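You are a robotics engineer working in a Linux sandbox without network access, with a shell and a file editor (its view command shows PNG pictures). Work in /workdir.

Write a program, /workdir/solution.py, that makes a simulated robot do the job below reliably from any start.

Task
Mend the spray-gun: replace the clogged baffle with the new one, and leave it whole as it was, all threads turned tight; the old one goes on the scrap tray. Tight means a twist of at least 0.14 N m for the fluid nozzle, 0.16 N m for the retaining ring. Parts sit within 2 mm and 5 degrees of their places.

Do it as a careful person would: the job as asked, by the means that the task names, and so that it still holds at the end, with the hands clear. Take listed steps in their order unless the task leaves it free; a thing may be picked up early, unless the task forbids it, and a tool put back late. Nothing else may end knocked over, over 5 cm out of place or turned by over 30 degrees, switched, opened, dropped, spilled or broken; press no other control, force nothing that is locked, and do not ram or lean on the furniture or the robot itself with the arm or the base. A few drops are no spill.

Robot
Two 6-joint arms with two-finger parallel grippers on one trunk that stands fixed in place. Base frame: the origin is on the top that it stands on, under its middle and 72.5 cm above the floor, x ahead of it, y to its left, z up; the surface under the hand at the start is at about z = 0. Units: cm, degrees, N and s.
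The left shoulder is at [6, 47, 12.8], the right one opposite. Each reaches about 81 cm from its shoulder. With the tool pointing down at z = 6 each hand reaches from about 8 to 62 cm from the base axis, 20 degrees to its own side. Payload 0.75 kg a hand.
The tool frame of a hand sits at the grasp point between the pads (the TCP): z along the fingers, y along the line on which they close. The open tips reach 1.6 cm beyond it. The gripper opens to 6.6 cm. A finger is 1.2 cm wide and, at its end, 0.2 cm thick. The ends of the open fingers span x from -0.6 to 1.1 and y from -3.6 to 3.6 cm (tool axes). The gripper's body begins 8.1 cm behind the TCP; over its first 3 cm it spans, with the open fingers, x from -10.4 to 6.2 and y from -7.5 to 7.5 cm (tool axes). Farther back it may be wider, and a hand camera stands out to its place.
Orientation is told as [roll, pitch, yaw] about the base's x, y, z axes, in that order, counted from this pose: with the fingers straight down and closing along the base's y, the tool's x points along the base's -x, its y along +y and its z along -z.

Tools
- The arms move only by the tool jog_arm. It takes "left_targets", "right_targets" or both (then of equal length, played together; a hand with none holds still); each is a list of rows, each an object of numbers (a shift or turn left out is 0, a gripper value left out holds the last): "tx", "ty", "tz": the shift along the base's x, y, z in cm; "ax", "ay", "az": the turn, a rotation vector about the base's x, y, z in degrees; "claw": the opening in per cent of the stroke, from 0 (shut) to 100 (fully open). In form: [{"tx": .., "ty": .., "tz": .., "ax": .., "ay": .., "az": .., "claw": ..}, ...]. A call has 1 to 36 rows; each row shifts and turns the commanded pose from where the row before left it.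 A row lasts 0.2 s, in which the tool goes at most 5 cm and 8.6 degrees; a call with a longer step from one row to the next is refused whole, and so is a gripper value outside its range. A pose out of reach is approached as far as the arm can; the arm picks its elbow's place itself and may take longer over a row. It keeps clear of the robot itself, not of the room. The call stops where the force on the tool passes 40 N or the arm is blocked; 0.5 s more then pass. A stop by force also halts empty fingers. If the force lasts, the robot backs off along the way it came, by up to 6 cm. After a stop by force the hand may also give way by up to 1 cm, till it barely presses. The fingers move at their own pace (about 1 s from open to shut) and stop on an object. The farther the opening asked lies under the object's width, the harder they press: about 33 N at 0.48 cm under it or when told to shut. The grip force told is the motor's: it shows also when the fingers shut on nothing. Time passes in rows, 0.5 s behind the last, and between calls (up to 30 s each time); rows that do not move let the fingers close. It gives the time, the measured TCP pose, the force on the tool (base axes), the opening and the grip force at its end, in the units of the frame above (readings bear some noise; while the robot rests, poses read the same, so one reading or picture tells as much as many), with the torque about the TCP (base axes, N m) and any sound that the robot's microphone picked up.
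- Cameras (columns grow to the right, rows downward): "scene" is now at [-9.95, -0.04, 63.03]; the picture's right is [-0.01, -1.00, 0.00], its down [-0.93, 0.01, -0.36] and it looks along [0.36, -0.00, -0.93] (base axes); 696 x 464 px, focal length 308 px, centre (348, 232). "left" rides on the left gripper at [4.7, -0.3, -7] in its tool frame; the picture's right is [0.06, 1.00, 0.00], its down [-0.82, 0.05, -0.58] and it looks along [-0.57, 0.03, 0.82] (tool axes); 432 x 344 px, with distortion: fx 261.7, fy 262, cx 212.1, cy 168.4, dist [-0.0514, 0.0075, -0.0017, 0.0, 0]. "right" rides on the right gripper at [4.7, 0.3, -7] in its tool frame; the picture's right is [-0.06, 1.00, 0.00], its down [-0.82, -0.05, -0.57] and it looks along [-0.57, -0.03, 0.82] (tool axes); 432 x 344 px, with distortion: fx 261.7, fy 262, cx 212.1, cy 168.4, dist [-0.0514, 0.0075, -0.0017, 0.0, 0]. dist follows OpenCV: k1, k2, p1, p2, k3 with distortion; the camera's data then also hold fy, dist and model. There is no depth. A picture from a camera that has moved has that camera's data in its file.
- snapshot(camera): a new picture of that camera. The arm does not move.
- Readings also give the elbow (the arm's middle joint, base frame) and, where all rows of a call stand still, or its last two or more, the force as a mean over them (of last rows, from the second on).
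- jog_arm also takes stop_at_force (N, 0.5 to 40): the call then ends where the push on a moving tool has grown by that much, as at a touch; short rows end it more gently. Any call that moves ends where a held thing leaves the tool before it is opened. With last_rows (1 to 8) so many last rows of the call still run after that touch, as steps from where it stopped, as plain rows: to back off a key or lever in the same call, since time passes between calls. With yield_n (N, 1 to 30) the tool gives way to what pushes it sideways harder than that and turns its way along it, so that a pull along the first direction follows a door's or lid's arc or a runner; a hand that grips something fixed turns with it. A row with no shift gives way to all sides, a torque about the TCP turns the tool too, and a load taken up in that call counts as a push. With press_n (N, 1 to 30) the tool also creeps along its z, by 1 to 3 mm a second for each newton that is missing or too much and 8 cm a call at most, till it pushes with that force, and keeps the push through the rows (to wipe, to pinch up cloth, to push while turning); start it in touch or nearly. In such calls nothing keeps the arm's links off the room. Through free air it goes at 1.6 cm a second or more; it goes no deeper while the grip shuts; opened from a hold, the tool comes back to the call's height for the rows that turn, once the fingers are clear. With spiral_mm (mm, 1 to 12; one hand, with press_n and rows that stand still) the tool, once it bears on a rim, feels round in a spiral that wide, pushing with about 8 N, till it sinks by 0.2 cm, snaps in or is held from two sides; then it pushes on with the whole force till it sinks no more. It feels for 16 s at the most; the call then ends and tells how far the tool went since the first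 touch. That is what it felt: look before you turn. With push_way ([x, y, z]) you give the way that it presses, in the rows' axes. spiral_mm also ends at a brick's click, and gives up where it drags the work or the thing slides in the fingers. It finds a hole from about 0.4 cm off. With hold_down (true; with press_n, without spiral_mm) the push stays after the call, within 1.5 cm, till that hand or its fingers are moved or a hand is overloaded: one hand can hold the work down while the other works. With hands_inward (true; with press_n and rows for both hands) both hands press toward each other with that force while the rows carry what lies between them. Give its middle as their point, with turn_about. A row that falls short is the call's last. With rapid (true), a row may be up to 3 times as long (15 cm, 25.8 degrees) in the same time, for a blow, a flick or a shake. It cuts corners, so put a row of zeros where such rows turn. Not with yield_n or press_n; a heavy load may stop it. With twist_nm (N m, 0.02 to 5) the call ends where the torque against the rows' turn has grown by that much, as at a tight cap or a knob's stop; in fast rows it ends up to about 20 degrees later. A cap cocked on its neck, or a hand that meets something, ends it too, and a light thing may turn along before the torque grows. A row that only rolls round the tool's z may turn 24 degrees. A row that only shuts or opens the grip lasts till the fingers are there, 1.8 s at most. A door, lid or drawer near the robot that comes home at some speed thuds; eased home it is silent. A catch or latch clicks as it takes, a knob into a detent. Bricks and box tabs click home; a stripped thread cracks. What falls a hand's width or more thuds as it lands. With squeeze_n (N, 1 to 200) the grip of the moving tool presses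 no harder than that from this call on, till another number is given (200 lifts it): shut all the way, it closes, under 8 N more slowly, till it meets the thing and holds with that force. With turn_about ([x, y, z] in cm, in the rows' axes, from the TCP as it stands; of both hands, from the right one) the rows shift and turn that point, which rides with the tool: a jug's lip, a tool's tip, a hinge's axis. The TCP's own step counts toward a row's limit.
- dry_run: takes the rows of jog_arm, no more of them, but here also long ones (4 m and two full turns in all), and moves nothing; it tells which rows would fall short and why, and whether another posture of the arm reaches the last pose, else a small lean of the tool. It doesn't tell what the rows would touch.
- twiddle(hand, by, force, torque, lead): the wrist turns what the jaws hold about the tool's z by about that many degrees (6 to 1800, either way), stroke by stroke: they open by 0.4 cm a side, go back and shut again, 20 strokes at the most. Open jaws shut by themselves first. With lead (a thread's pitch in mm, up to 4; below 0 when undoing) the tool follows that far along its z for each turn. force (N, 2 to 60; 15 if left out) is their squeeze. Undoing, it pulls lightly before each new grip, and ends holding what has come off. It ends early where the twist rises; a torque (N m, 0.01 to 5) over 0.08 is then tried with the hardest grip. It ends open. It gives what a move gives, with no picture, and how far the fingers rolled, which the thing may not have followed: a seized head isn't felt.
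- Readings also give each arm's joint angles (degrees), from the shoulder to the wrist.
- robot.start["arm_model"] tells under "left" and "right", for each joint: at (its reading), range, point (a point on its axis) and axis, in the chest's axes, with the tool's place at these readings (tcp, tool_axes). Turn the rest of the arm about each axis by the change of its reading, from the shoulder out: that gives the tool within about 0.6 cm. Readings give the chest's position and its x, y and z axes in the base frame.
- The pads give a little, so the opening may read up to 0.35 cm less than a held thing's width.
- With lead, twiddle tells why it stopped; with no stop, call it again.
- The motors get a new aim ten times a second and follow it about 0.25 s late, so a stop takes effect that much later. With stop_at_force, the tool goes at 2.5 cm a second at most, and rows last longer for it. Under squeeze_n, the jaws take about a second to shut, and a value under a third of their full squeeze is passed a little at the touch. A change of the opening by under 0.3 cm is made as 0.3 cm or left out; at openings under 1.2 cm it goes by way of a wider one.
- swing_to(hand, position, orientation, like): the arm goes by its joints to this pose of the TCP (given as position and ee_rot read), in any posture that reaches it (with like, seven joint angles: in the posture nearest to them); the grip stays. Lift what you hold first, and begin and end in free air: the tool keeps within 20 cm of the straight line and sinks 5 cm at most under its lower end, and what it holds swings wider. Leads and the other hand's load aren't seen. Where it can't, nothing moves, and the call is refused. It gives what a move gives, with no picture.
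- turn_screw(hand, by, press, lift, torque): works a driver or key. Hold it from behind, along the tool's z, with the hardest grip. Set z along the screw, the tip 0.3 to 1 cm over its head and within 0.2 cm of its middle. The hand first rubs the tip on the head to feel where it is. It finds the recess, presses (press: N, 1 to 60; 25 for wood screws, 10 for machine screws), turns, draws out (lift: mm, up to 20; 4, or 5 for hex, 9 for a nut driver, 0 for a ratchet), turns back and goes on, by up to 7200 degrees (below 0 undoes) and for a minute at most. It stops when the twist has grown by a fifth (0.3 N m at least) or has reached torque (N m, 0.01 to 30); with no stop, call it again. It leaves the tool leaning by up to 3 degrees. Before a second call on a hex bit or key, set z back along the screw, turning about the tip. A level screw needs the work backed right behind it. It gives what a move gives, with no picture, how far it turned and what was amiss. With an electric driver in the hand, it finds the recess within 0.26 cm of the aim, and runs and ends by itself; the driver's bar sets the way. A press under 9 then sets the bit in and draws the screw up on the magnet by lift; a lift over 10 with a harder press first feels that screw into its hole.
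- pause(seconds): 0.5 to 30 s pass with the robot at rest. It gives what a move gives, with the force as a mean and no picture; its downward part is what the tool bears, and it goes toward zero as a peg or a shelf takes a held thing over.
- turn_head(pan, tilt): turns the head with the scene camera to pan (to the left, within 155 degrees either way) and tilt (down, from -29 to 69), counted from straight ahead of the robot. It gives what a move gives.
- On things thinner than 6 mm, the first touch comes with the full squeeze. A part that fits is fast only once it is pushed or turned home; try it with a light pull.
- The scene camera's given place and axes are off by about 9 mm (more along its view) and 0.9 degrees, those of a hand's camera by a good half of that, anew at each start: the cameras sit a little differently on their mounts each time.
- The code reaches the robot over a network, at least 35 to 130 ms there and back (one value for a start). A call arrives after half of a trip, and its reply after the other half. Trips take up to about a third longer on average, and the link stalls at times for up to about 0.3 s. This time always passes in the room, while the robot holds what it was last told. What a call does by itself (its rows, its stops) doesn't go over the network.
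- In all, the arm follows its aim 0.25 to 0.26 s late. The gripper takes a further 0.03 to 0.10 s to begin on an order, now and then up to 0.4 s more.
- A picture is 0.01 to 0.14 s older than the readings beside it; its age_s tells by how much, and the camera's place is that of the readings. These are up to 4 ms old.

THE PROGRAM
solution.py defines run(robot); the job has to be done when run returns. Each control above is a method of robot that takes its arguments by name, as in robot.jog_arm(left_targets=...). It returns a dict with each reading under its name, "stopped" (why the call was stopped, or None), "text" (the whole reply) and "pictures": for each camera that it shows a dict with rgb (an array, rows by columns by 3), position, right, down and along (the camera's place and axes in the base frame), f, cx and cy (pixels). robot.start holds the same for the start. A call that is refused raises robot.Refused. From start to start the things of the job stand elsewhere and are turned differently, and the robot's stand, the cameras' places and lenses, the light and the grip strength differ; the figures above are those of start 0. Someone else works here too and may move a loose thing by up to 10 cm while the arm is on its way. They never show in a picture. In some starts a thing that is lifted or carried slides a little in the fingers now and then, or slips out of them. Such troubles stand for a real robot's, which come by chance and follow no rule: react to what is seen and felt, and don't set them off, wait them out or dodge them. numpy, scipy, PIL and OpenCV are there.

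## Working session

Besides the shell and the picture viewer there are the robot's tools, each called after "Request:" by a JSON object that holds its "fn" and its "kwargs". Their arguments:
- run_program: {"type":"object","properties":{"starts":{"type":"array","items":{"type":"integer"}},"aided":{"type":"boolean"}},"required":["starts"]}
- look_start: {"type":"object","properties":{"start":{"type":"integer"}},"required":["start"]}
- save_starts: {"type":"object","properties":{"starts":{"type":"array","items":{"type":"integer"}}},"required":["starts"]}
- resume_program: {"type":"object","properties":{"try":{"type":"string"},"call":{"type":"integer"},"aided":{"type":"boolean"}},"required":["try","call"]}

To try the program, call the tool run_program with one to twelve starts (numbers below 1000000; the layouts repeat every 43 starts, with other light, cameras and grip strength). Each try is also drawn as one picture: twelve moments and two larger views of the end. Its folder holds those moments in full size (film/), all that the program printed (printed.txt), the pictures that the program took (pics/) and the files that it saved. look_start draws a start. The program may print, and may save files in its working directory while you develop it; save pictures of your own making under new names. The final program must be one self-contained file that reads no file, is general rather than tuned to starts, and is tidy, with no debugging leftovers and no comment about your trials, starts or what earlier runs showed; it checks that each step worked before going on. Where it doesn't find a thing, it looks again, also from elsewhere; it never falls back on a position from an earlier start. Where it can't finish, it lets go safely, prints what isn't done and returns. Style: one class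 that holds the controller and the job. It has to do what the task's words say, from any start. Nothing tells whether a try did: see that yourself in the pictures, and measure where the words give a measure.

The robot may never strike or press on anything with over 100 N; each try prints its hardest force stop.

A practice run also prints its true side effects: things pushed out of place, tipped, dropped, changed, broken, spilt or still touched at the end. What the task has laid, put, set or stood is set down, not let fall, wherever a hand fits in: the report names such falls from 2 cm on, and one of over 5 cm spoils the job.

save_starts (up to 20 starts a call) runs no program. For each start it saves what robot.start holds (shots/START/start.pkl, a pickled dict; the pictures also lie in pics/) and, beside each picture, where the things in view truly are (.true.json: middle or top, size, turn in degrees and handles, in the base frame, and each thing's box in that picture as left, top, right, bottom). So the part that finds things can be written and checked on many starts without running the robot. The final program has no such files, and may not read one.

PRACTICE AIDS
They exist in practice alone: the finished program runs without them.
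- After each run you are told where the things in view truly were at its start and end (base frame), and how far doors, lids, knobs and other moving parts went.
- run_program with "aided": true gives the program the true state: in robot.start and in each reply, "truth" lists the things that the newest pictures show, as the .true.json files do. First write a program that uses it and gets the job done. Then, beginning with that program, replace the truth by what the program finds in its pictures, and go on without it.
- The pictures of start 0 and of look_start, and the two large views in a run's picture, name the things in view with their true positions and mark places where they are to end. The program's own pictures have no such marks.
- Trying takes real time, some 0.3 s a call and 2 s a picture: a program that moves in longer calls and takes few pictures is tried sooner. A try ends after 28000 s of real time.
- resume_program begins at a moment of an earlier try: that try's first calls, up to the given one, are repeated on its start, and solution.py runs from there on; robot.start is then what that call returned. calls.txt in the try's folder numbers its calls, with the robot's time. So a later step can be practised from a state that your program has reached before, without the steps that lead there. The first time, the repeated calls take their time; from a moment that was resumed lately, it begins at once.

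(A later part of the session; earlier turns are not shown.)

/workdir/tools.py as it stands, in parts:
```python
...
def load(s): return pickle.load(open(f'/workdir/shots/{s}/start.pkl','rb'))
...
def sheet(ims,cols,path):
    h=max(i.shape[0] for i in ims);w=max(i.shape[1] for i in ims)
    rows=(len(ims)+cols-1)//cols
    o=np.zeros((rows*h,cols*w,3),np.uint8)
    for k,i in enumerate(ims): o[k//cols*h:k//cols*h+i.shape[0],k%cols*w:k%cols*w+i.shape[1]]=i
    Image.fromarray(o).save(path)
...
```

```bash
cd /workdir; cat job.py
```

```text
    def calibrate_mount(self, arm):
        """Finds how the camera sits on the hand from the fingertips in its picture."""
        view = self.look(arm)
        view.blocked[:] = 0
        tips = self.fingers(self.opening(arm), False)
        ends = [(np.vstack([X[3:] + (0, 0, 0.5), X[3:] - (0, 0, 1)]), None) for X in tips]
        x, score, _ = self.fit(view, [(X, DARK) for X in tips] + ends, inv(arm.given_mount), np.eye(6) * 0.5 ** 2, 10)
        if score > 0.8:
            arm.mount = inv(self.step(x)) @ arm.given_mount
        return score > 0.8

    def sight(self, arm, view, least=0.4):
        """Finds the gun in a hand's picture and improves that arm's calibration by it."""
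        def pose_at(cal):
            return inv(self.tool(arm, view.q, cal) @ arm.mount) @ self.gun_place

        here = self.tool(arm, view.q)[:3, 3]
        keep = np.r_[np.ones(12), np.full(6, np.exp(-(norm(here - arm.seen_at) / 25) ** 1.5))]
        arm.cal, arm.seen_at = arm.cal * keep, here
        arm.cov = arm.cov * np.outer(keep, keep) + np.diag((1 - keep ** 2) * np.r_[np.zeros(12), SLACK ** 2])
        pose = pose_at(arm.cal)
        H = np.array([self.unstep(inv(pose) @ pose_at(arm.cal + 0.01 * e)) / 0.01 for e in np.eye(18)]).T
        cov = H @ arm.cov @ H.T + H[:, 12:] @ np.diag(JITTER ** 2) @ H[:, 12:].T
        x, score, information = self.fit(view, self.gun(), pose, cov, 12 if np.trace(cov[:3, :3]) > 1 else 3)
        if score < least:
            return False
        gain = arm.cov @ H.T @ inv(cov)
        arm.cal = arm.cal + gain @ x
        arm.cov = arm.cov - gain @ (cov - inv(inv(cov) + information / 2)) @ gain.T
        view.pose = self.tool(arm, view.q) @ arm.mount
        return True

    def measure(self, view, solids, place, spread, count=5):
        """The pose of a thing that is known to about this spread along and about its own axes, and how well it fits."""
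        x, score, _ = self.fit(view, solids, inv(view.pose) @ place, np.diag(np.square(spread, dtype=float)), count)
        return place @ self.step(x), score

    def check_hold(self, arm):
        """Takes a picture and measures in it how the held part sits between the fingers."""
        view, solids = self.look(arm), self.shape(arm.held)
        self.check_grip(arm)
        axes = np.kron(np.eye(2), arm.hold[:3, :3])
        pose, results = inv(arm.mount) @ arm.hold, []
        for doubt, spread in ((0, (0.15, 0.04, 0.12, 0.5, 0.8, 8)), (0.08, (0.4, 0.08, 0.4, 1, 7, 12))):
            x, score, _ = self.fit(view, solids, pose, axes.T @ np.diag(np.square(spread)) @ axes, 3)
            results.append((score - doubt, x))
        score, x = max(results, key=lambda r: r[0])
        if score > 0.4:
            arm.hold = arm.hold @ self.step(x)
        self.block(view, [X for X, _ in self.placed(inv(arm.mount) @ arm.hold, solids)], 7)
        return view

    def check_grip(self, arm):
        if not -0.45 < self.opening(arm) - PARTS[arm.held].width < 0.15:
            raise RuntimeError("the %s isn't between the fingers" % arm.held)

    # the table
    def plan(self, view, z):
        """The picture's colours as seen from above on the level z; zero where it doesn't show that level."""
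        X = self.apply(inv(view.pose) @ self.world, TABLE + (0, 0, z))
        at = self.project(view, X).astype(np.float32)
        image = cv2.remap(view.image, at, None, cv2.INTER_LINEAR)
        image[..., 1:] /= image[..., :1] + 0.02
        return image * (cv2.remap(1 - view.blocked, at, None, cv2.INTER_NEAREST) * (X[..., 2] > 1))[..., None]

    def patches(self, mask, least):
        """The points of each patch of a plan that covers so many square centimetres, the largest first."""
        count, labels, sizes, _ = cv2.connectedComponentsWithStats(mask.astype(np.uint8))
        order = sorted(range(1, count), key=lambda i: -sizes[i, 4])
        return [self.apply(self.world, TABLE[labels == i]) for i in order if sizes[i, 4] > 16 * least]

    def scene(self):
        view = self.view(self.call("snapshot", camera="scene")["pictures"]["scene"])
        view.pose = self.world @ view.given @ self.scene_error
        for arm in (self.left, self.right):
            T, _, points = self.forward(arm, self.joints(arm))
            cube = self.box(*[(-4, 4)] * 3)
            links = [np.vstack([points[i] + cube, points[j] + cube]) for i, j in ((0, 2), (2, 4))]
            links += [self.apply(T, X) for X in self.fingers(STROKE) + [self.box((-7, 7), (-8, 8), (-7, -21))]]
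            self.block(view, [self.apply(inv(view.given), X) for X in links])
        return view

    def find_gun(self, view):
        """Puts the origin of all places under the gun's axis. Its handle is the purple thing."""
        top, found = self.plan(view, 7), []
        for X in self.patches((top[..., 1] > 0.15) & (top[..., 1] < 0.6) & (top[..., 2] < -0.15), 5)[:4]:
            along = np.linalg.svd(X - X.mean(axis=0), full_matrices=False)[2][0]
            for way in (along, -along):
                guess = self.rigid(X.mean(axis=0) + 7 * way, (0, 0, np.degrees(np.arctan2(-way[0], way[1]))))
                found.append(self.measure(view, self.gun(), guess, (1, 1.5, 0.7, 0.7, 0.7, 5), 8))
        place, score = max(found, key=lambda f: f[1], default=(None, 0))
        if score < 0.45:
            return False
        eye, foot = view.pose[:3, 3], place[:3, 3]
        self.world = self.rigid(-(eye + (foot - eye) * eye[2] / (eye[2] - foot[2])))
        self.gun_place = self.rigid(turn=(0, 0, self.yaw_of(place)))
        view.pose = self.gun_place @ inv(place) @ view.pose
        self.scene_error = inv(self.world @ view.given) @ view.pose
        return True

    def find_leaflet(self, view):
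        """Its foot is the straight front edge of the large pale patch."""
        top = self.plan(view, 0)
        pale = (top[..., 0] > 0.68) & (top[..., 1] + top[..., 2] < 0.27)
        for X in self.patches(cv2.morphologyEx(pale.astype(np.uint8), cv2.MORPH_OPEN, np.ones((3, 3))), 150)[:1]:
            options = []
            for yaw in range(-50, 51):
                Y = self.apply(self.rigid(turn=(0, 0, -yaw)), X)
                front = np.sort(Y[:, 0])[30]
                foot = Y[np.abs(Y[:, 0] - front - 0.4) < 0.6, 1]
                options.append((len(foot), yaw, front, np.percentile(foot, (1, 99)).mean()))
            _, yaw, front, middle = max(options)
            self.leaflet = self.rigid(turn=(0, 0, yaw)) @ self.rigid((front, middle, 0))

    def find_tray(self, view):
        top, found = self.plan(view, 1.5), []
        solids = [(np.vstack([self.box((-6.5, 6.5), (-5, 5), (2.8,)), self.box((-6.2, 6.2), (-4.7, 4.7), (0,))]), RED)]
        for X in self.patches((top[..., 1] > 0.6) & (top[..., 2] < 0.3), 25)[:1]:
            centre, _, yaw = cv2.minAreaRect(X[:, :2].astype(np.float32))
            found = [self.measure(view, solids, self.rigid((*centre, 0), (0, 0, yaw + turn)), (1.5, 1.5, 0.2, 0.5, 0.5, 6))
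                     for turn in (0, 90)]
        place, score = max(found, key=lambda f: f[1], default=(None, 0))
        if score > 0.5:
            self.tray = place
        return score > 0.5

    def hide_fixtures(self, view):
        solids = [X for X, _ in self.placed(self.gun_place, self.gun()[5:])]
        if self.leaflet is not None:
            solids.append(self.apply(self.leaflet, np.array([(z / 2, y, z) for y in (-21, 21) for z in (0, 26.5)])))
        for X in solids:
            X = self.apply(inv(view.pose), X)
            if X[:, 2].min() > 1:
                self.block(view, [X], 2)

    def locate(self, view, name):
        """Where a part stands on the table, or None. Patches of its colour and size are tried against its shape."""
        part, found = PARTS[name], []
        top = self.plan(view, min(part.height, 0.4 * part.height + 0.6))
        like = np.exp(-0.5 * np.square((top - part.colour) / (0.16, 0.1, 0.13)).sum(axis=2))
        size = int(part.width * 3)
        inside = cv2.blur(like, (size, size))
        stands_out = inside - cv2.blur(like, (3 * size, 3 * size))
        X = self.apply(self.world, TABLE)
        for _ in range(4):
            peak = np.unravel_index(stands_out.argmax(), like.shape)
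            if stands_out[peak] < 0.12:
                break
            stands_out[norm(X - X[peak], axis=2) < part.width] = 0
            for yaw in (0, 45, 90, 135) if name == CAP else (0,):
                guess = self.rigid(X[peak], (0, 0, yaw))
                place, score = self.measure(view, self.shape(name), guess, (0.5, 0.5, 0.25, 0.6, 0.6, 14), 3)
                found.append((score + 0.5 * inside[peak], place))
        score, place = max(found, key=lambda f: f[0], default=(0, None))
        return self.rigid(place[:3, 3], (0, 0, self.yaw_of(place))) if score > 0.7 else None

    def survey(self):
        """Looks from the head where the loose things are now, and tells which of them it saw."""
        view, seen = self.scene(), []
        self.hide_fixtures(view)
        self.find_tray(view)
        for name in PARTS:
            place = None if name in self.fitted + [self.left.held, self.right.held] else self.locate(view, name)
            if place is not None:
                seen.append(name)
                if name not in self.lying or norm((place - self.lying[name])[:2, 3]) > 1.5:
                    place[2, 3] = 0
                    self.lying[name] = place
        return seen

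    # room to move
    def hand_points(self, gap):
        X, share = self.fingers(gap)[0], np.linspace(0, 1, 4)[:, None, None]
        finger = (X[[0, 1, 2, 3, 3, 4, 4]] * share + X[[4, 3, 3, 6, 7, 5, 8]] * (1 - share)).reshape(-1, 3)
        body = self.box(np.linspace(-10.4, 6.2, 8), np.linspace(-7.5, 7.5, 7), (-8.1, -13))
        return np.vstack([finger, finger * (1, -1, 1), body, self.box((3.5, 6.5), (-2.2, 0, 2.2), (-6.2,))])

    def room(self, X, but=None):
        """For each set of points, about how far it keeps from all that stands on the table."""
        def post(foot, radius, top):
            return np.maximum(norm(X[..., :2] - foot[:2], axis=-1) - radius, X[..., 2] - top)

        def block(place, low, high):
            Y = self.apply(inv(place), X)
            return np.maximum(low - Y, Y - high).max(axis=-1)

        trunk = self.world[:3, 3]
        gaps = [post(np.zeros(3), 2.4, 17), post(trunk, 2.2, 70), post(trunk, 4.7, 3),
                post(trunk + self.left.points[0], 12, 15), post(trunk + self.right.points[0], 12, 15),
                block(self.gun_place, (-3.1, 0, 5), (1.2, 5.1, 9)), block(self.gun_place, (-3.8, -15.5, 0), (3.8, 0, 8.8)),
                block(self.gun_place, (-5, -13.6, -9), (5, 4.5, 0.7))]
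        gaps += [post(place[:3, 3], PARTS[name].width / 2, PARTS[name].height)
                 for name, place in self.lying.items() if name != but]
        if self.tray is not None:
            gaps.append(block(self.tray, (-6.5, -5, -9), (6.5, 5, 2.8)))
        if self.leaflet is not None:
            gaps.append(block(self.leaflet @ self.rigid(turn=(0, 25, 0)), (0, -22, -30), (30, 22, 30)))
        return np.min(gaps, axis=0).min(axis=-1)

    def raised(self, T, by=0.0, least=-99.0):
        return self.moved(T, np.r_[0, 0, max(by, least - T[2, 3]), 0, 0, 0])

    def way_to(self, arm, goal):
        """The lowest way to a pose that keeps clear of things and is within reach."""
        X, here = self.hand_points(max(self.opening(arm), 5)), self.tool(arm)
        if arm.held:
            X = np.vstack([X, self.apply(arm.hold, self.shape(arm.held)[0][0][::4])])
        ways = []
        for first, last in ((0, 0), (10, 10), (OVERHEAD, 0), (0, OVERHEAD), (OVERHEAD, OVERHEAD), (27, 27)):
            poses = self.route(arm, [self.raised(here, least=first), self.raised(goal, least=last), goal])
            room = self.room(np.array([self.apply(T, X) for T in [here] + poses]))
            if self.joints_for(arm, poses) is not None:
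                ways.append((min(0, room.min() + 0.3 - min(3, room[0], room[-1])), -len(ways), poses))
                if ways[-1][0] == 0:
                    break
        return max(ways)[2] if ways and max(ways)[0] > -1 else None

    def travel(self, arm, goal, gap=None):
        poses = self.way_to(arm, goal)
        if poses is None:
            raise RuntimeError("there is no clear way")
        self.follow(arm, poses, gap)

    def retire(self, arm):
        self.travel(arm, self.world @ self.upright((25, 44 * arm.hand, 30), 0))

    def grasp(self, name, foot, yaw, lean=0):
        """The tool's pose with the part in the middle of the pads and the fingertips just over its foot."""
        sin, cos = np.sin(np.radians(lean)), np.cos(np.radians(lean))
        shift = 0.22 * cos - 1.2 * sin, 0, PARTS[name].grasp + TIP * (cos - 1) + max(1.1 * sin, -0.6 * sin)
        return self.rigid(foot, (0, 0, yaw)) @ self.upright(shift, 0, lean)

    def best_grasp(self, arm, name, foot):
        """The yaw and lean of a grasp on the table with room round it, as near to the usual one as may be."""
        X, options = self.hand_points(PARTS[name].width + 1.8), []
        for lean in (0, 15, -15, 30):
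            for turn in range(-135, 166, 15):
                yaw = arm.hand * (turn - 90)
                T = self.grasp(name, foot, yaw, lean)
                room = self.room(np.array([self.apply(self.raised(T, z), X) for z in (0, 3, 6, 9)]), name).min()
                if room > -0.2:
                    options.append((4 * max(0, 1.8 - room) + abs(turn) / 90 + abs(lean) / 8, yaw, lean))
        for _, yaw, lean in sorted(options):
            T = self.grasp(name, foot, yaw, lean)
            if self.joints_for(arm, self.route(arm, [self.raised(T, 9), T], 8)) is not None:
                return yaw, lean
        return None

    def free_spot(self, name):
        """The place nearest to the gun where the left hand has room to set a part down."""
        spots = np.array([(x, y, 0) for x in range(-24, 21) for y in range(6, 34)], float)
        X = np.vstack([self.apply(self.grasp(name, (0, 0, 0), -90), self.hand_points(STROKE)), self.lathe((3, 0), n=8)])
        from_shoulder = norm((spots - self.apply(self.world, self.left.points[0]))[:, :2], axis=1)
        cost = 10 * np.maximum(0, 2.5 - self.room(spots[:, None] + X)) + norm(spots, axis=1)
        return spots[np.argmin(cost + 3 * np.maximum(0, 24 - from_shoulder) + 3 * np.maximum(0, from_shoulder - 48))]

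    # handling
    def push(self, arm):
        return self.now[arm.name + "_ft_force"][2]

    def lower(self, arm, goal, step=0.2):
        """Sinks by small steps towards a pose; tells whether something bore the tool on the way."""
        z = self.tool(arm)[2, 3]
        while z > goal[2, 3] + 0.01:
            z = max(goal[2, 3], z - step)
            self.follow(arm, [self.raised(goal, z - goal[2, 3])], free=False)
            short = self.tool(arm)[2, 3] - z
            if self.push(arm) > 16 or short > 0.15 and self.push(arm) > 8 or short > 0.6:
                return True
        return False

    def close_on(self, arm, name, place):
        arm.held, arm.hold = name, inv(self.tool(arm)) @ place
        self.grip(arm, 0)
        arm.hold[1, 3] = 0
        self.check_grip(arm)

    def let_go(self, arm):
        self.follow(arm, [self.tool(arm)], free=False, slack=True)
        gap, arm.held = PARTS[arm.held].width + 1.4, None
        self.grip(arm, gap)

    def sink_to(self, arm, T):
        if self.go(arm, T, pace=0.6, stop_at_force=18):
            raise RuntimeError("the fingers met something")

    def spot(self, arm, name):
        """Looks for a part from the hand; tells how far it is from where it was thought to be."""
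        view = self.look(arm)
        self.hide_fixtures(view)
        place = self.locate(view, name)
        if place is None:
            raise RuntimeError("the %s isn't in view" % name)
        before, self.lying[name] = self.lying[name], place
        return norm((place - before)[:2, 3])

    def pick_up(self, arm, name):
        for _ in range(5):
            way = self.best_grasp(arm, name, self.lying[name][:3, 3])
            if way is None:
                raise RuntimeError("the %s can't be reached" % name)

            def pose(z):
                return self.raised(self.grasp(name, self.lying[name][:3, 3], *way), z)

            self.travel(arm, pose(8), min(STROKE, PARTS[name].width + 1.8))
            if self.spot(arm, name) > 2:
                continue
            self.go(arm, pose(PARTS[name].height + 0.8), pace=1.5)
            if self.spot(arm, name) > 1:
                continue
            self.sink_to(arm, pose(0.15))
            if self.spot(arm, name) > 0.8:
                self.go(arm, self.raised(self.tool(arm), 6))
                continue
            self.trim(arm, pose(0), 0.08, 0.1, 0.7)
            self.close_on(arm, name, self.lying[name])
            del self.lying[name]
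            self.go(arm, self.raised(self.tool(arm), 5), pace=1)
            self.check_hold(arm)
            return
        raise RuntimeError("the %s doesn't stay in its place" % name)

    def carrying(self, arm, foot, yaw):
        """The tool's pose at this yaw that has the held part upright on a point."""
        T = self.rigid(foot) @ inv(arm.hold)
        return self.rigid(foot, (0, 0, yaw - self.yaw_of(T))) @ inv(arm.hold)

    def set_down(self, arm, foot, yaw):
        name = arm.held
        self.check_hold(arm)
        self.go(arm, self.carrying(arm, foot + (0, 0, 2), yaw), pace=1.5)
        self.check_hold(arm)
        self.sink_to(arm, self.carrying(arm, foot + (0, 0, 0.7), yaw))
        self.lower(arm, self.carrying(arm, foot - (0, 0, 1), yaw))
        self.check_grip(arm)
        place = self.tool(arm) @ arm.hold
        self.let_go(arm)
        self.lying[name] = self.rigid(place[:3, 3], (0, 0, self.yaw_of(place)))
        self.go(arm, self.raised(self.tool(arm), 7), pace=1.5)
        self.spot(arm, name)

    def park(self, arm):
        self.survey()
        foot = self.free_spot(arm.held)
        self.travel(arm, self.carrying(arm, foot + (0, 0, 6), -90))
        self.set_down(arm, foot, -90)

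    # work on the gun
    def calibrate(self, arm, stations):
        for x, yaw, lean in stations:
            self.travel(arm, self.upright(x, yaw, lean))
            if not self.sight(arm, self.look(arm), 0.48):
                raise RuntimeError("the gun isn't where it was seen")

    def reach_for(self, arm, name, z, yaw, lean=0):
        def pose(by):
            return self.raised(self.grasp(name, (0, 0, z), yaw, lean), by)

        self.travel(arm, self.raised(pose(0), least=20), PARTS[name].width + 1.5)
        self.sight(arm, self.look(arm))
        self.go(arm, pose(2.2), pace=1.5)
        self.sight(arm, self.look(arm))
        self.sink_to(arm, pose(0.15))
        self.trim(arm, pose(0), 0.08, 0.1, 0.7)
        self.close_on(arm, name, self.rigid((0, 0, z)) @ self.gun_place)

    def take_hold_again(self, arm, z, yaw):
        name = arm.held
        self.let_go(arm)
        start = self.yaw_of(self.tool(arm))
        self.follow(arm, [self.grasp(name, (0, 0, z), y) for y in np.linspace(start, yaw, int(abs(yaw - start) / 8) + 2)[1:]])
        self.trim(arm, self.grasp(name, (0, 0, z), yaw), 0.1, 0.12, 1)
        self.close_on(arm, name, self.rigid((0, 0, z)))

    def turn(self, arm, z, start, end, pace=7.5, **options):
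        """Turns the held part about the gun's axis, following its thread."""
        yaws = np.linspace(start, end, int(np.ceil(abs(end - start) / pace)) + 1)[1:]
        poses = [self.grasp(arm.held, (0, 0, z + (y - start) / 360 * PARTS[arm.held].pitch), y) for y in yaws]
        stopped = self.follow(arm, poses, free=False, slack=True, **options)
        self.check_grip(arm)
        return stopped

    def comes_free(self, arm):
        start = self.tool(arm)
        for rise in np.arange(0.2, 1.3, 0.2):
            self.follow(arm, [self.raised(start, rise)], free=False)
            risen = self.tool(arm)[2, 3] - start[2, 3]
            if self.push(arm) < -12:
                break
            if risen > 0.5:
                return True
        self.follow(arm, [start], free=False, slack=True)
        return False

    def take_off(self, arm, name, yaw=-90, lean=0):
        part = PARTS[name]
        self.reach_for(arm, name, part.seat, -100 if part.pitch else yaw, lean)
        for stroke in range(14 if part.pitch else 0):
            z = part.seat + min(stroke, 6) * part.pitch / 2
            if stroke:
                self.take_hold_again(arm, z, -100)
            self.turn(arm, z, -100, 80)
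            if stroke >= 5 and self.comes_free(arm):
                break
        T = self.tool(arm)
        self.go(arm, self.raised(T, part.entry + 0.6 - (T @ arm.hold)[2, 3]), pace=0.4, free=False)
        self.fitted.remove(name)
        self.go(arm, self.raised(self.tool(arm), least=OVERHEAD), pace=1)
        self.check_hold(arm)

    def scrap(self):
        arm = self.right
        self.retire(self.left)
        self.calibrate(arm, [((0, -15, 26), 80, 5), ((0, -10, 22), 80, 15)])
        lean = next(a for a in (10, 18, 26, 34) if self.joints_for(arm, self.route(arm, [self.upright((0, 1, 23), 80, a)])) is not None)
        self.calibrate(arm, [((0, -5, 21), 80, lean)])
        self.take_off(arm, OLD, 80, lean)
        self.survey()
        yaw = 60
        self.travel(arm, self.carrying(arm, self.tray[:3, 3] + (0, 0, 10), yaw))
        self.find_tray(self.check_hold(arm))
        self.set_down(arm, self.tray[:3, 3] + (0, 0, 0.3), yaw)
        self.retire(arm)

    def aim(self, arm, z, aside=(0, 0)):
        """The tool's pose that has the held part on the gun's axis, turned as it belongs."""
        T = self.carrying(arm, (*aside, z), -90)
        period = {CAP: 180, NEW: 45}.get(arm.held)
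        off = (self.yaw_of(self.gun_place) - self.yaw_of(T @ arm.hold) + 10) % period - 10 if period else 0
        return self.carrying(arm, (*aside, z), off - 90)

    def put_on(self, arm):
        name, part = arm.held, PARTS[arm.held]
        rest = part.seat + 3 * part.pitch
        self.travel(arm, self.raised(self.aim(arm, 0), least=OVERHEAD))
        self.sight(arm, self.check_hold(arm))
        self.go(arm, self.aim(arm, 17.3 if name == RING else part.entry + 1.5), pace=1.5)
        self.sight(arm, self.check_hold(arm))
        if name == RING:
            self.trim(arm, self.aim(arm, 17.1), 0.1, 0.15, 0.7)
        self.sink_to(arm, self.aim(arm, part.entry + 0.4))
        self.sight(arm, self.check_hold(arm))
        for attempt in range(14):
            aside = 0.022 * np.sqrt(2 * attempt) * np.array([np.cos(2.4 * attempt), np.sin(2.4 * attempt)])
            self.trim(arm, self.aim(arm, part.entry + 0.18, aside), 0.03, 0.08, 0.6)
            self.dip(arm, 0.4)
            self.lower(arm, self.aim(arm, rest - 0.6, (self.tool(arm) @ arm.hold)[:2, 3]))
            z = (self.tool(arm) @ arm.hold)[2, 3]
            if z < rest + 0.22:
                return z
            self.go(arm, self.aim(arm, part.entry + 0.35), pace=0.4, free=False)
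            self.sight(arm, self.check_hold(arm))
        raise RuntimeError("the %s doesn't go on" % name)

    def dip(self, arm, by):
        """Sinks by the shoulder alone, which at the gun's height adds no sideways drift."""
        q = self.joints(arm)
        q[1] -= by / self.forward(arm, q)[1][2, 1]
        self.drive(arm, [q], free=False)

    def begin(self):
        for arm in (self.left, self.right):
            self.go(arm, self.upright((25, 44 * arm.hand, 32), 0), gap=STROKE)
        self.call("turn_head", pan=0, tilt=69)
        view = self.scene()
        if not self.find_gun(view):
            raise RuntimeError("the gun wasn't found")
        self.find_leaflet(view)
        self.survey()
        for arm in (self.left, self.right):
            self.calibrate_mount(arm)
        self.calibrate(self.left, [((0, 9, 27), -90, 0), ((0, 4, 22.5), -90, 0), ((-4, 0, 23), 0, 0), ((0, -3, 21.5), 80, 0),
                                   ((0, 2, 20.5), -90, 0)])
```

```bash
cd /workdir; cat dev.py dtools.py tools.py t5.py; ls runs; ls runs/012_start6 | head -30
```

```text
import pickle
np.set_printoptions(precision=2, suppress=True, linewidth=220)
LOG = open('log.txt', 'w')
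def say(*a): print(*a, file=LOG, flush=True)
class Dev(SprayGunJob):
    log = None
    def call(self, name, **k):
        if self.log is None: self.log = []; self.views = []
        o = super().call(name, **k)
        self.log.append((name, k, {a: b for a, b in o.items() if a != 'pictures'}))
        if o.get('truth'): self.tr = {t['name']: t for t in o['truth']}
        extra = {a: b for a, b in o.items() if not a.startswith(('left', 'right', 'chest', 'head', 'text', 'truth', 'pictures', 'time', 'stops so')) and b}
        if extra: say('   !', len(self.log), name, extra)
        return o
    def look(self, arm):
        v = super().look(arm); self.views.append(v)
        v.arm = arm.name; v.n = len(self.log); v.gap = self.opening(arm); v.tool = self.tool(arm, v.q); v.mount = arm.mount; v.truth = getattr(self, 'tr', None)
        return v
    def show(self, arm, tag=''):
        o = self.now; h = arm.name; T = self.tool(arm); R = T[:3, :3]
        say(len(self.log), tag, 't', o['time_s'], 'p', T[:3, 3], 'zax', np.degrees(R[:2, 2]), 'yaw %.1f' % np.degrees(np.arctan2(-R[1, 0], -R[0, 0])), 'F', o[h + '_ft_force'], 'Tz', o[h + '_torque'][2], 'gap', o[h + '_finger_gap'], o[h + '_grasp_force'])
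    def truth(self, *names):
        for n in names:
            t = self.tr.get(n)
            if t: say('      ', n, t['centre'], 'yaw', t['yaw'], 'tilt', t['tilt'], t['foot_top_z'])
    def save(self):
        pickle.dump((self.log, [{k: v for k, v in vars(w).items() if k != 'image'} for w in self.views],
                     {k: v for k, v in vars(self).items() if k in ('world', 'left', 'right')}), open('dev.pkl', 'wb'))
import pickle,sys,numpy as np,cv2
from types import SimpleNamespace as Record
from tools import load,truth,sheet,zoom,Image
from numpy.linalg import inv,norm
np.set_printoptions(precision=2,suppress=True,linewidth=220)
def job(s,mod='core'):
    m=__import__(mod); return m.SprayGunJob(Record(start=load(s)))
def devlog(run):
    log,views,st=pickle.load(open(f'/workdir/runs/{run}/dev.pkl','rb'))
    V=[Record(**v) for v in views]
    for v in V: v.image=__import__('core').SprayGunJob.balanced(v.rgb)
    J=job(0)
    for v in V:
        if not hasattr(v,'blocked'): v.blocked=np.zeros(v.rgb.shape[:2],np.uint8); J.block(v,v.blockers)
    return log,V,st
def draw(J,v,solids=None,pose=None,box=None,z=2,flip=True,gam=.7,uv=None):
    im=cv2.resize((255*(v.rgb/255.)**gam).astype(np.uint8),None,fx=z,fy=z,interpolation=cv2.INTER_CUBIC)
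    if solids is not None: uv=J.project(v,J.apply(pose,J.outline(v,solids,pose,3)[:,:3]))
    for q in (uv if uv is not None else []): cv2.circle(im,tuple(int(a) for a in np.clip(((q+.5)*z-.5)*16,-1e6,1e6)),14,(0,255,0),-1,cv2.LINE_AA,4)
    if flip: im=im[::-1,::-1]
    if box: im=im[box[1]*z:box[3]*z,box[0]*z:box[2]*z]
    return np.ascontiguousarray(im)
import pickle,json,numpy as np,cv2
from PIL import Image
def load(s): return pickle.load(open(f'/workdir/shots/{s}/start.pkl','rb'))
def truth(s): return {t['name']:t for t in json.load(open(f'/workdir/shots/{s}/pics/000_scene.true.json'))['things']}
def sheet(ims,cols,path):
    h=max(i.shape[0] for i in ims);w=max(i.shape[1] for i in ims)
    rows=(len(ims)+cols-1)//cols
    o=np.zeros((rows*h,cols*w,3),np.uint8)
    for k,i in enumerate(ims): o[k//cols*h:k//cols*h+i.shape[0],k%cols*w:k%cols*w+i.shape[1]]=i
    Image.fromarray(o).save(path)
def zoom(im,box,z): 
    return cv2.resize(im[box[1]:box[3],box[0]:box[2]],None,fx=z,fy=z,interpolation=cv2.INTER_CUBIC)
def log(run): return pickle.load(open(f'/workdir/runs/{run}/log.pkl','rb'))
def pics(run,cam=None):
    return [p for n,k,o in log(run) if n=='snapshot' for c,p in o['pictures'].items() if cam in(None,c)]
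from dtools import *
import time
open('full.py','w').write(open('core.py').read()+open('job.py').read())
import full
from full import *
for s in range(20):
    st=load(s);R=Record(start=st,snapshot=lambda camera:{'pictures':st['pictures']});J=SprayGunJob(R);t=truth(s);t0=time.time()
    sc=[];f=J.fit
    def fit(*a,**k):
        r=f(*a,**k);sc.append(round(float(r[1]),2));return r
    J.fit=fit
    v=J.scene();ok=J.find_gun(v);g=np.array(t['air cap']['centre'])*(1,1,0);s1=list(sc);sc.clear()
    J.find_leaflet(v);seen=J.survey()
    e=lambda P,n:(P[:2,3]-(np.array(t[n]['centre'])-g)[:2]) if P is not None else None
    L=t['leaflet'];a=np.radians(L['yaw']+90);lf=np.array(L['centre'][:2])-9.65*np.array([np.cos(a),np.sin(a)])-g[:2]
    print(s,ok,sorted(s1)[::-1][:3],'gun',(J.world[:3,3]+g)[:2],'%.1f'%J.yaw_of(J.gun_place),'new',e(J.lying.get(NEW),NEW),'tray',e(J.tray,'scrap tray'),'%.0f'%((J.yaw_of(J.tray)-t['scrap tray']['yaw']+90)%180-90),sc,'leaf',J.leaflet[:2,3]-lf,'%.0f'%(J.yaw_of(J.leaflet)-L['yaw']-90),J.best_grasp(J.left,NEW,J.lying[NEW][:3,3]),end=' ')
    for n in(RING,CAP,NOZZLE,SEAL): J.lying[n]=J.rigid(J.free_spot(n)); print(J.lying[n][:2,3].astype(int),end='')
    print(' %.0fs'%(time.time()-t0))
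002_start1
003_start0
004_start0
005_start0
006_start0
007_start0
007_start1
007_start12
007_start4
008_start0
008_start1
008_start12
008_start4
009_start12
010_start1
011_start0
011_start1
011_start12
011_start6
012_start4
012_start6
calls.txt
dev.pkl
film
film.png
log.txt
pics
printed.txt
solution.py
```

```bash
cd /workdir; python3 -c "
from tools import *
ims=[load(s)['pictures']['scene']['rgb'] for s in (0,1,4,8,12,15)]
sheet(ims,2,'tmp/a.png')
"; cat e4.py m0.py; cat runs/012_start6/printed.txt | head -40; tail -30 runs/012_start6/log.txt
```

```text
def run(robot):
    J = Dev(robot); A = J.left; U = J.upright
    tr = {t['name']: t for t in robot.start['truth']}
    g = tr['air cap']['centre']
    J.world = J.rigid((-g[0] + .5, -g[1] - .4, 0))
    def survey(z):
        J.go(A, U((0, 0, z + 5), -90)); J.look(A)
        J.go(A, U((-7, 1, z + 4), -10, 20), U((-7, 1, z - 2), -10, 35)); J.look(A)
        J.go(A, U((-5, 5, z + 4), -45), U((0, 7, z + 4), -90), U((0, 6.5, z), -90, 20)); J.look(A)
        J.go(A, U((0, 5, z + 5), -90), U((0, 0, z + 5), -90))
    def reach(T, gap, above=2.5):
        J.go(A, J.moved(T, np.array([0, 0, above, 0, 0, 0])), gap=gap); J.go(A, T, pace=1); J.trim(A, T, .08, .12, .8)
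    def lower(T, over=.5, step=.2):
        z0 = J.tool(A)[2, 3]; F0 = J.now['left_ft_force'][2]
        for z in np.arange(z0 - step, T[2, 3] - over - 1, -step):
            X = T.copy(); X[2, 3] = z
            J.follow(A, [X], free=False); J.show(A, '  lower %.2f' % z)
            if J.tool(A)[2, 3] - z > over: break
    def stroke(z, y0, y1, rise):
        n = int(abs(y1 - y0) / 7.5)
        J.follow(A, [U((0, 0, z + rise * i / n), y0 + (y1 - y0) * i / n) for i in range(1, n + 1)], free=False, slack=True)
    def unscrew(name, z, d, pitch, first):
        for k in range(12):
            T = U((0, 0, z), -100)
            if k: J.go(A, U((0, 0, z), -10), T); J.trim(A, T, .12, .15, 1)
            else: reach(T, d + 1.2, 4)
            J.show(A, 'ready'); J.grip(A, 0); J.show(A, 'grip')
            stroke(z, -100, 80, pitch / 2); J.show(A, 'turned'); J.look(A); J.truth(name)
            z1 = J.tool(A)[2, 3]
            if k >= first:
                for dz in (.3, .6, .9):
                    J.follow(A, [U((0, 0, z1 + dz), 80)], free=False); J.show(A, '  pull')
                    if J.now['left_ft_force'][2] < -14: break
                else:
                    J.look(A); J.truth(name)
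                    J.go(A, U((0, 0, z + 4), 80), pace=.5, free=False); J.go(A, U((0, 0, 22), 80), U((0, 0, 22), -10), U((0, 0, 22), -90)); return
                J.follow(A, [U((0, 0, z1), 80)], free=False, slack=True)
            J.grip(A, d + 1.2); z += pitch / 2
    parked = {}
    def park(name, p, z):
        J.look(A); J.truth(name)
        J.go(A, U((0, 9, 22), -90), U((*p, 12), -90), U((*p, z + 2), -90)); J.look(A)
        T = U((*p, z + .6), -90); J.go(A, T, pace=.6); J.trim(A, T, .15, .2, .8)
        lower(U((*p, z), -90), .35); J.look(A); J.truth(name); parked[name] = J.tool(A)
        J.follow(A, [J.tool(A)], free=False, slack=True)
        J.grip(A, 6.6); J.look(A); J.go(A, U((*p, z + 3), -90)); J.look(A); J.go(A, U((*p, z + 8), -90)); J.look(A); J.truth(name); J.go(A, U((0, 9, 22), -90))
    def take(name, z, d):
        J.go(A, U((0, 0, 20), -90), gap=d + 1.5); J.look(A); reach(U((0, 0, z), -90), d + 1.5); J.show(A, 'ready'); J.look(A); J.grip(A, 0); J.show(A, 'take'); J.look(A); J.truth(name)
        J.go(A, U((0, 0, z + 3.5), -90), pace=.4, free=False); J.show(A, 'lift'); J.look(A); J.go(A, U((0, 0, 22), -90))
    def fetch(name, T, d):
        J.go(A, U((0, 9, 22), -90), J.moved(T, np.array([0, 0, 9, 0, 0, 0])), gap=d + 2); J.look(A); J.truth(name)
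        t = J.tr[name]['centre']; say('  truth rel', t[0] - g[0], t[1] - g[1], 'T', T[:3, 3])
        if norm(np.array([t[0] - g[0], t[1] - g[1]]) - T[:2, 3]) > 1.2 or name == 'new baffle': T[:2, 3] = t[0] - g[0], t[1] - g[1]
        reach(T, d + 2); J.look(A); J.grip(A, 0); J.show(A, 'fetch'); J.look(A)
        J.go(A, J.moved(T, np.array([0, 0, 9, 0, 0, 0])), U((0, 9, 22), -90), U((0, 0, 22), -90)); J.look(A); J.truth(name)
    try:
        J.go(J.right, U((5, -45, 30), 0))
        J.go(A, U((3, 16, 32), -90), U((-3, 19, 16), -90))
        say(J.calibrate_mount(A), J.calibrate_mount(A))
        J.go(A, U((0, 10, 23), -90))
        for p, y in (((0, 4, 22), -90), ((0, 3, 20), -90), ((-4, 0, 23), 0), ((0, -5, 21), 80), ((0, 2, 20), -90), ((0, 0, 19), -90)):
            if y != J.__dict__.get('y', -90): J.go(A, U((0, 0, 23), -5))
            J.y = y
            J.go(A, U(p, y)); P, sc = J.sight(A, J.look(A), gun0(J), np.eye(4), tries=30); say(sc, A.cal)
        say('lag', A.lag)
        unscrew('retaining ring', 13.3, 4.8, .2, 5); park('retaining ring', (-7, 21), 2.5)
        take('air cap', 16.3, 3.1); park('air cap', (-7, 14), 2.5)
        unscrew('fluid nozzle', 15.75, 2.2, .12, 2); park('fluid nozzle', (0, 26), 1.95)
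        survey(15)
        take('seal ring', 14.85, 3.1); park('seal ring', (0, 20), 1.85)
        survey(15)
        take('clogged baffle', 13.7, 3.4); park('clogged baffle', (-8, 27), 1.9)
        survey(15)
        J.go(A, U((-9, 1, 19), 0, 20), U((-12, 1, 9), -10, 35)); J.look(A); J.go(A, U((-12, 1, 20), -10, 20), U((0, 5, 22), -90))
        say('STRIPPED', len(J.log), {k: v[:3, 3] for k, v in parked.items()})
        t = tr['new baffle']['centre']
        fetch('new baffle', U((t[0] - g[0], t[1] - g[1], 1.9), -90), 3.4)
        for name, z, d in (('new baffle', 13.7, 3.4), ('seal ring', 14.85, 3.1), ('fluid nozzle', 15.75, 2.2)):
            if name != 'new baffle': fetch(name, parked[name], d)
            T = U((0, 0, 14.7 + 1.9 + .5), -90); J.go(A, T, pace=1); J.trim(A, T); J.look(A); J.truth(name); J.show(A, 'hover')
            lower(U((0, 0, z), -90), .45, .25); J.look(A); J.truth(name)
            if name == 'fluid nozzle': break
            J.grip(A, d + 1.5); J.look(A); J.truth(name); J.go(A, U((0, 0, 21), -90)); J.look(A)
        z = J.tool(A)[2, 3]
        for k in range(7):
            if k: J.go(A, U((0, 0, z), -10), U((0, 0, z), 80)); J.trim(A, U((0, 0, z), 80), .12, .15, 1); J.grip(A, 0)
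            else: J.follow(A, [U((0, 0, z), -90 + 8.5 * i) for i in range(1, 21)], free=False); J.show(A, 'back'); J.look(A); J.truth('fluid nozzle')
            for y in (80, 35, -10, -55):
                J.follow(A, [U((0, 0, z - .2), y - 7.5 * i) for i in range(1, 7)], free=False); J.show(A, 'screw')
            J.look(A); J.truth('fluid nozzle'); z = max(15.75, z - .06)
            J.grip(A, 3.4)
    finally: J.save()
def gun0(J):
    L, B = J.lathe, J.box
    S = [(B((-5, 5), (-13.5, 4.4), (0, .8)), GREY)]
    S += [(L((.49, .95), at=(x, y), n=12), LIGHT) for x in (-3.8, 3.8) for y in (3.15, -12.3)]
    S += [(X, None) for X in (B((-3.2, 3.2), (-11.5, -5), (.7, 6)), B((-1.5, 1.5), (-16, 0), (3, 8)), B((-1, 1), (0, 6), (5, 9)), B((-3.5, 0), (-1, 1), (4, 6.5)), L((1.7, 3), (2, 11)))]
    S += [(L((2.3, 10.8), (2.41, 11.6), (2.41, 14.2), (2.25, 14.65)), None), (L((1.53, 14.6), (1.53, 15.9)), None), (L((1.53, 15.9)), LIGHT), (L((.48, 15.9)), DARK)]
    S += [(B((-.4, .4), (s * .8, s * 1.4), (15.9, 16.8)), None) for s in (-1, 1)]
    return S
396 screw t 521.8 p [-0.44  0.62 16.06] zax [-1.84  1.27] yaw -54.9 F [-0.4, 0.3, -0.4] Tz -0.02 gap 0.0 24.2
397 screw t 523.6 p [-0.25  0.76 16.07] zax [-1.17  0.43] yaw -99.0 F [-5.6, 14.9, 1.9] Tz 0.05 gap 0.0 24.0
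       fluid nozzle [35.9, -0.9, 1.0] yaw -74.0 tilt 90 [-0.4, 2.5]
   ! 399 jog_arm {'stopped': 'stopped in row 1 (left hand): the force on the tool passed its limit at 49 N (the readings are from after the stop); the commanded pose is now the measured one', 'stopped in row 1 (left hand)': 'the force on the tool passed its limit at 49 N (the readings are from after the stop); the commanded pose is now the measured one'}
406 screw t 537.6 p [-0.04  0.02 15.95] zax [ 0.36 -0.45] yaw 36.8 F [0.0, -2.1, -4.0] Tz 0.38 gap 0.93 32.8
407 screw t 539.5 p [ 0.05 -0.03 15.93] zax [ 0.82 -1.04] yaw -8.4 F [1.9, -6.1, 9.3] Tz 0.24 gap 0.93 32.9
408 screw t 541.2 p [ 0.05 -0.25 15.92] zax [ 1.06 -1.95] yaw -53.1 F [1.7, -7.1, 6.1] Tz 0.37 gap 0.93 32.8
409 screw t 543.0 p [-0.13 -0.28 15.89] zax [ 0.24 -2.48] yaw -98.7 F [-0.7, -1.2, 3.2] Tz 0.28 gap 0.93 33.0
       fluid nozzle [35.9, -0.9, 1.0] yaw -74.0 tilt 90 [-0.4, 2.5]
415 screw t 554.1 p [-0.33 -0.23 15.74] zax [ 0.17 -0.21] yaw 36.4 F [-5.5, 6.2, 2.4] Tz 0.35 gap 0.93 33.1
416 screw t 555.8 p [-0.72  0.02 15.75] zax [ 0.02 -0.06] yaw -8.9 F [-6.5, 6.2, 11.7] Tz 0.16 gap 0.64 32.7
   ! 417 jog_arm {'stopped': 'stopped in row 6 (left hand): the held thing left the tool; the commanded pose is now the measured one', 'stopped in row 6 (left hand)': 'the held thing left the tool; the commanded pose is now the measured one'}
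417 screw t 558.2 p [-0.55  0.66 15.79] zax [-0.2   1.07] yaw -54.3 F [-0.5, 0.3, 0.5] Tz 0.02 gap 0.0 23.9
418 screw t 560.2 p [-0.2   0.83 15.82] zax [-1.39  0.37] yaw -99.2 F [-14.8, 33.0, -4.4] Tz 0.0 gap 0.0 24.1
       fluid nozzle [35.9, -0.9, 1.0] yaw -74.0 tilt 90 [-0.4, 2.5]
   ! 420 jog_arm {'stopped': 'stopped in row 1 (left hand): the force on the tool passed its limit at 59 N (the readings are from after the stop); the commanded pose is now the measured one', 'stopped in row 1 (left hand)': 'the force on the tool passed its limit at 59 N (the readings are from after the stop); the commanded pose is now the measured one'}
   ! 431 jog_arm {'stopped': 'stopped in row 1 (left hand): the force on the tool passed its limit at 40 N (the readings are from after the stop); the commanded pose is now the measured one', 'stopped in row 1 (left hand)': 'the force on the tool passed its limit at 40 N (the readings are from after the stop); the commanded pose is now the measured one'}
435 screw t 579.3 p [-0.59 -0.58 16.27] zax [-0.25 -1.32] yaw 34.7 F [-9.6, -20.1, 9.1] Tz -0.02 gap 0.0 25.8
436 screw t 581.1 p [-0.77 -0.37 16.26] zax [-0.4  -1.26] yaw -10.4 F [-8.7, -20.9, 10.8] Tz -0.07 gap 0.0 25.4
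437 screw t 583.0 p [-0.7  -0.17 16.26] zax [-1.1  -1.02] yaw -55.7 F [-13.8, -10.9, 3.4] Tz -0.03 gap 0.0 25.1
438 screw t 584.7 p [-0.64  0.15 16.22] zax [-1.4 -0.4] yaw -100.2 F [-12.3, -7.0, 13.2] Tz -0.02 gap 0.0 26.6
       fluid nozzle [35.9, -0.9, 1.0] yaw -74.0 tilt 90 [-0.4, 2.5]
   ! 441 jog_arm {'stopped': 'stopped in row 15 (left hand): the force on the tool passed its limit at 45 N (the readings are from after the stop); the commanded pose is now the measured one', 'stopped in row 15 (left hand)': 'the force on the tool passed its limit at 45 N (the readings are from after the stop); the commanded pose is now the measured one'}
447 screw t 602.1 p [-0.28 -0.18 15.92] zax [-0.46 -0.7 ] yaw 36.5 F [-0.8, -5.8, -0.7] Tz 0.35 gap 0.93 33.2
448 screw t 604.0 p [-0.64  0.05 15.92] zax [-1.24 -0.01] yaw -10.4 F [-8.5, 8.4, 6.2] Tz 0.01 gap 0.7 32.5
   ! 449 jog_arm {'stopped': 'stopped in row 6 (left hand): the held thing left the tool; the commanded pose is now the measured one', 'stopped in row 6 (left hand)': 'the held thing left the tool; the commanded pose is now the measured one'}
449 screw t 605.9 p [-0.72  0.45 15.9 ] zax [-1.68  1.05] yaw -42.7 F [-0.2, -1.3, 1.6] Tz -0.01 gap 0.0 26.1
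450 screw t 608.0 p [-0.38  0.8  15.87] zax [-2.04 -0.07] yaw -98.9 F [-9.3, 10.6, 9.7] Tz 0.01 gap 0.0 25.5
       fluid nozzle [35.9, -0.9, 1.0] yaw -74.0 tilt 90 [-0.4, 2.5]
   ! 452 jog_arm {'stopped': 'stopped in row 1 (left hand): the force on the tool passed its limit at 54 N (the readings are from after the stop); the commanded pose is now the measured one', 'stopped in row 1 (left hand)': 'the force on the tool passed its limit at 54 N (the readings are from after the stop); the commanded pose is now the measured one'}
```

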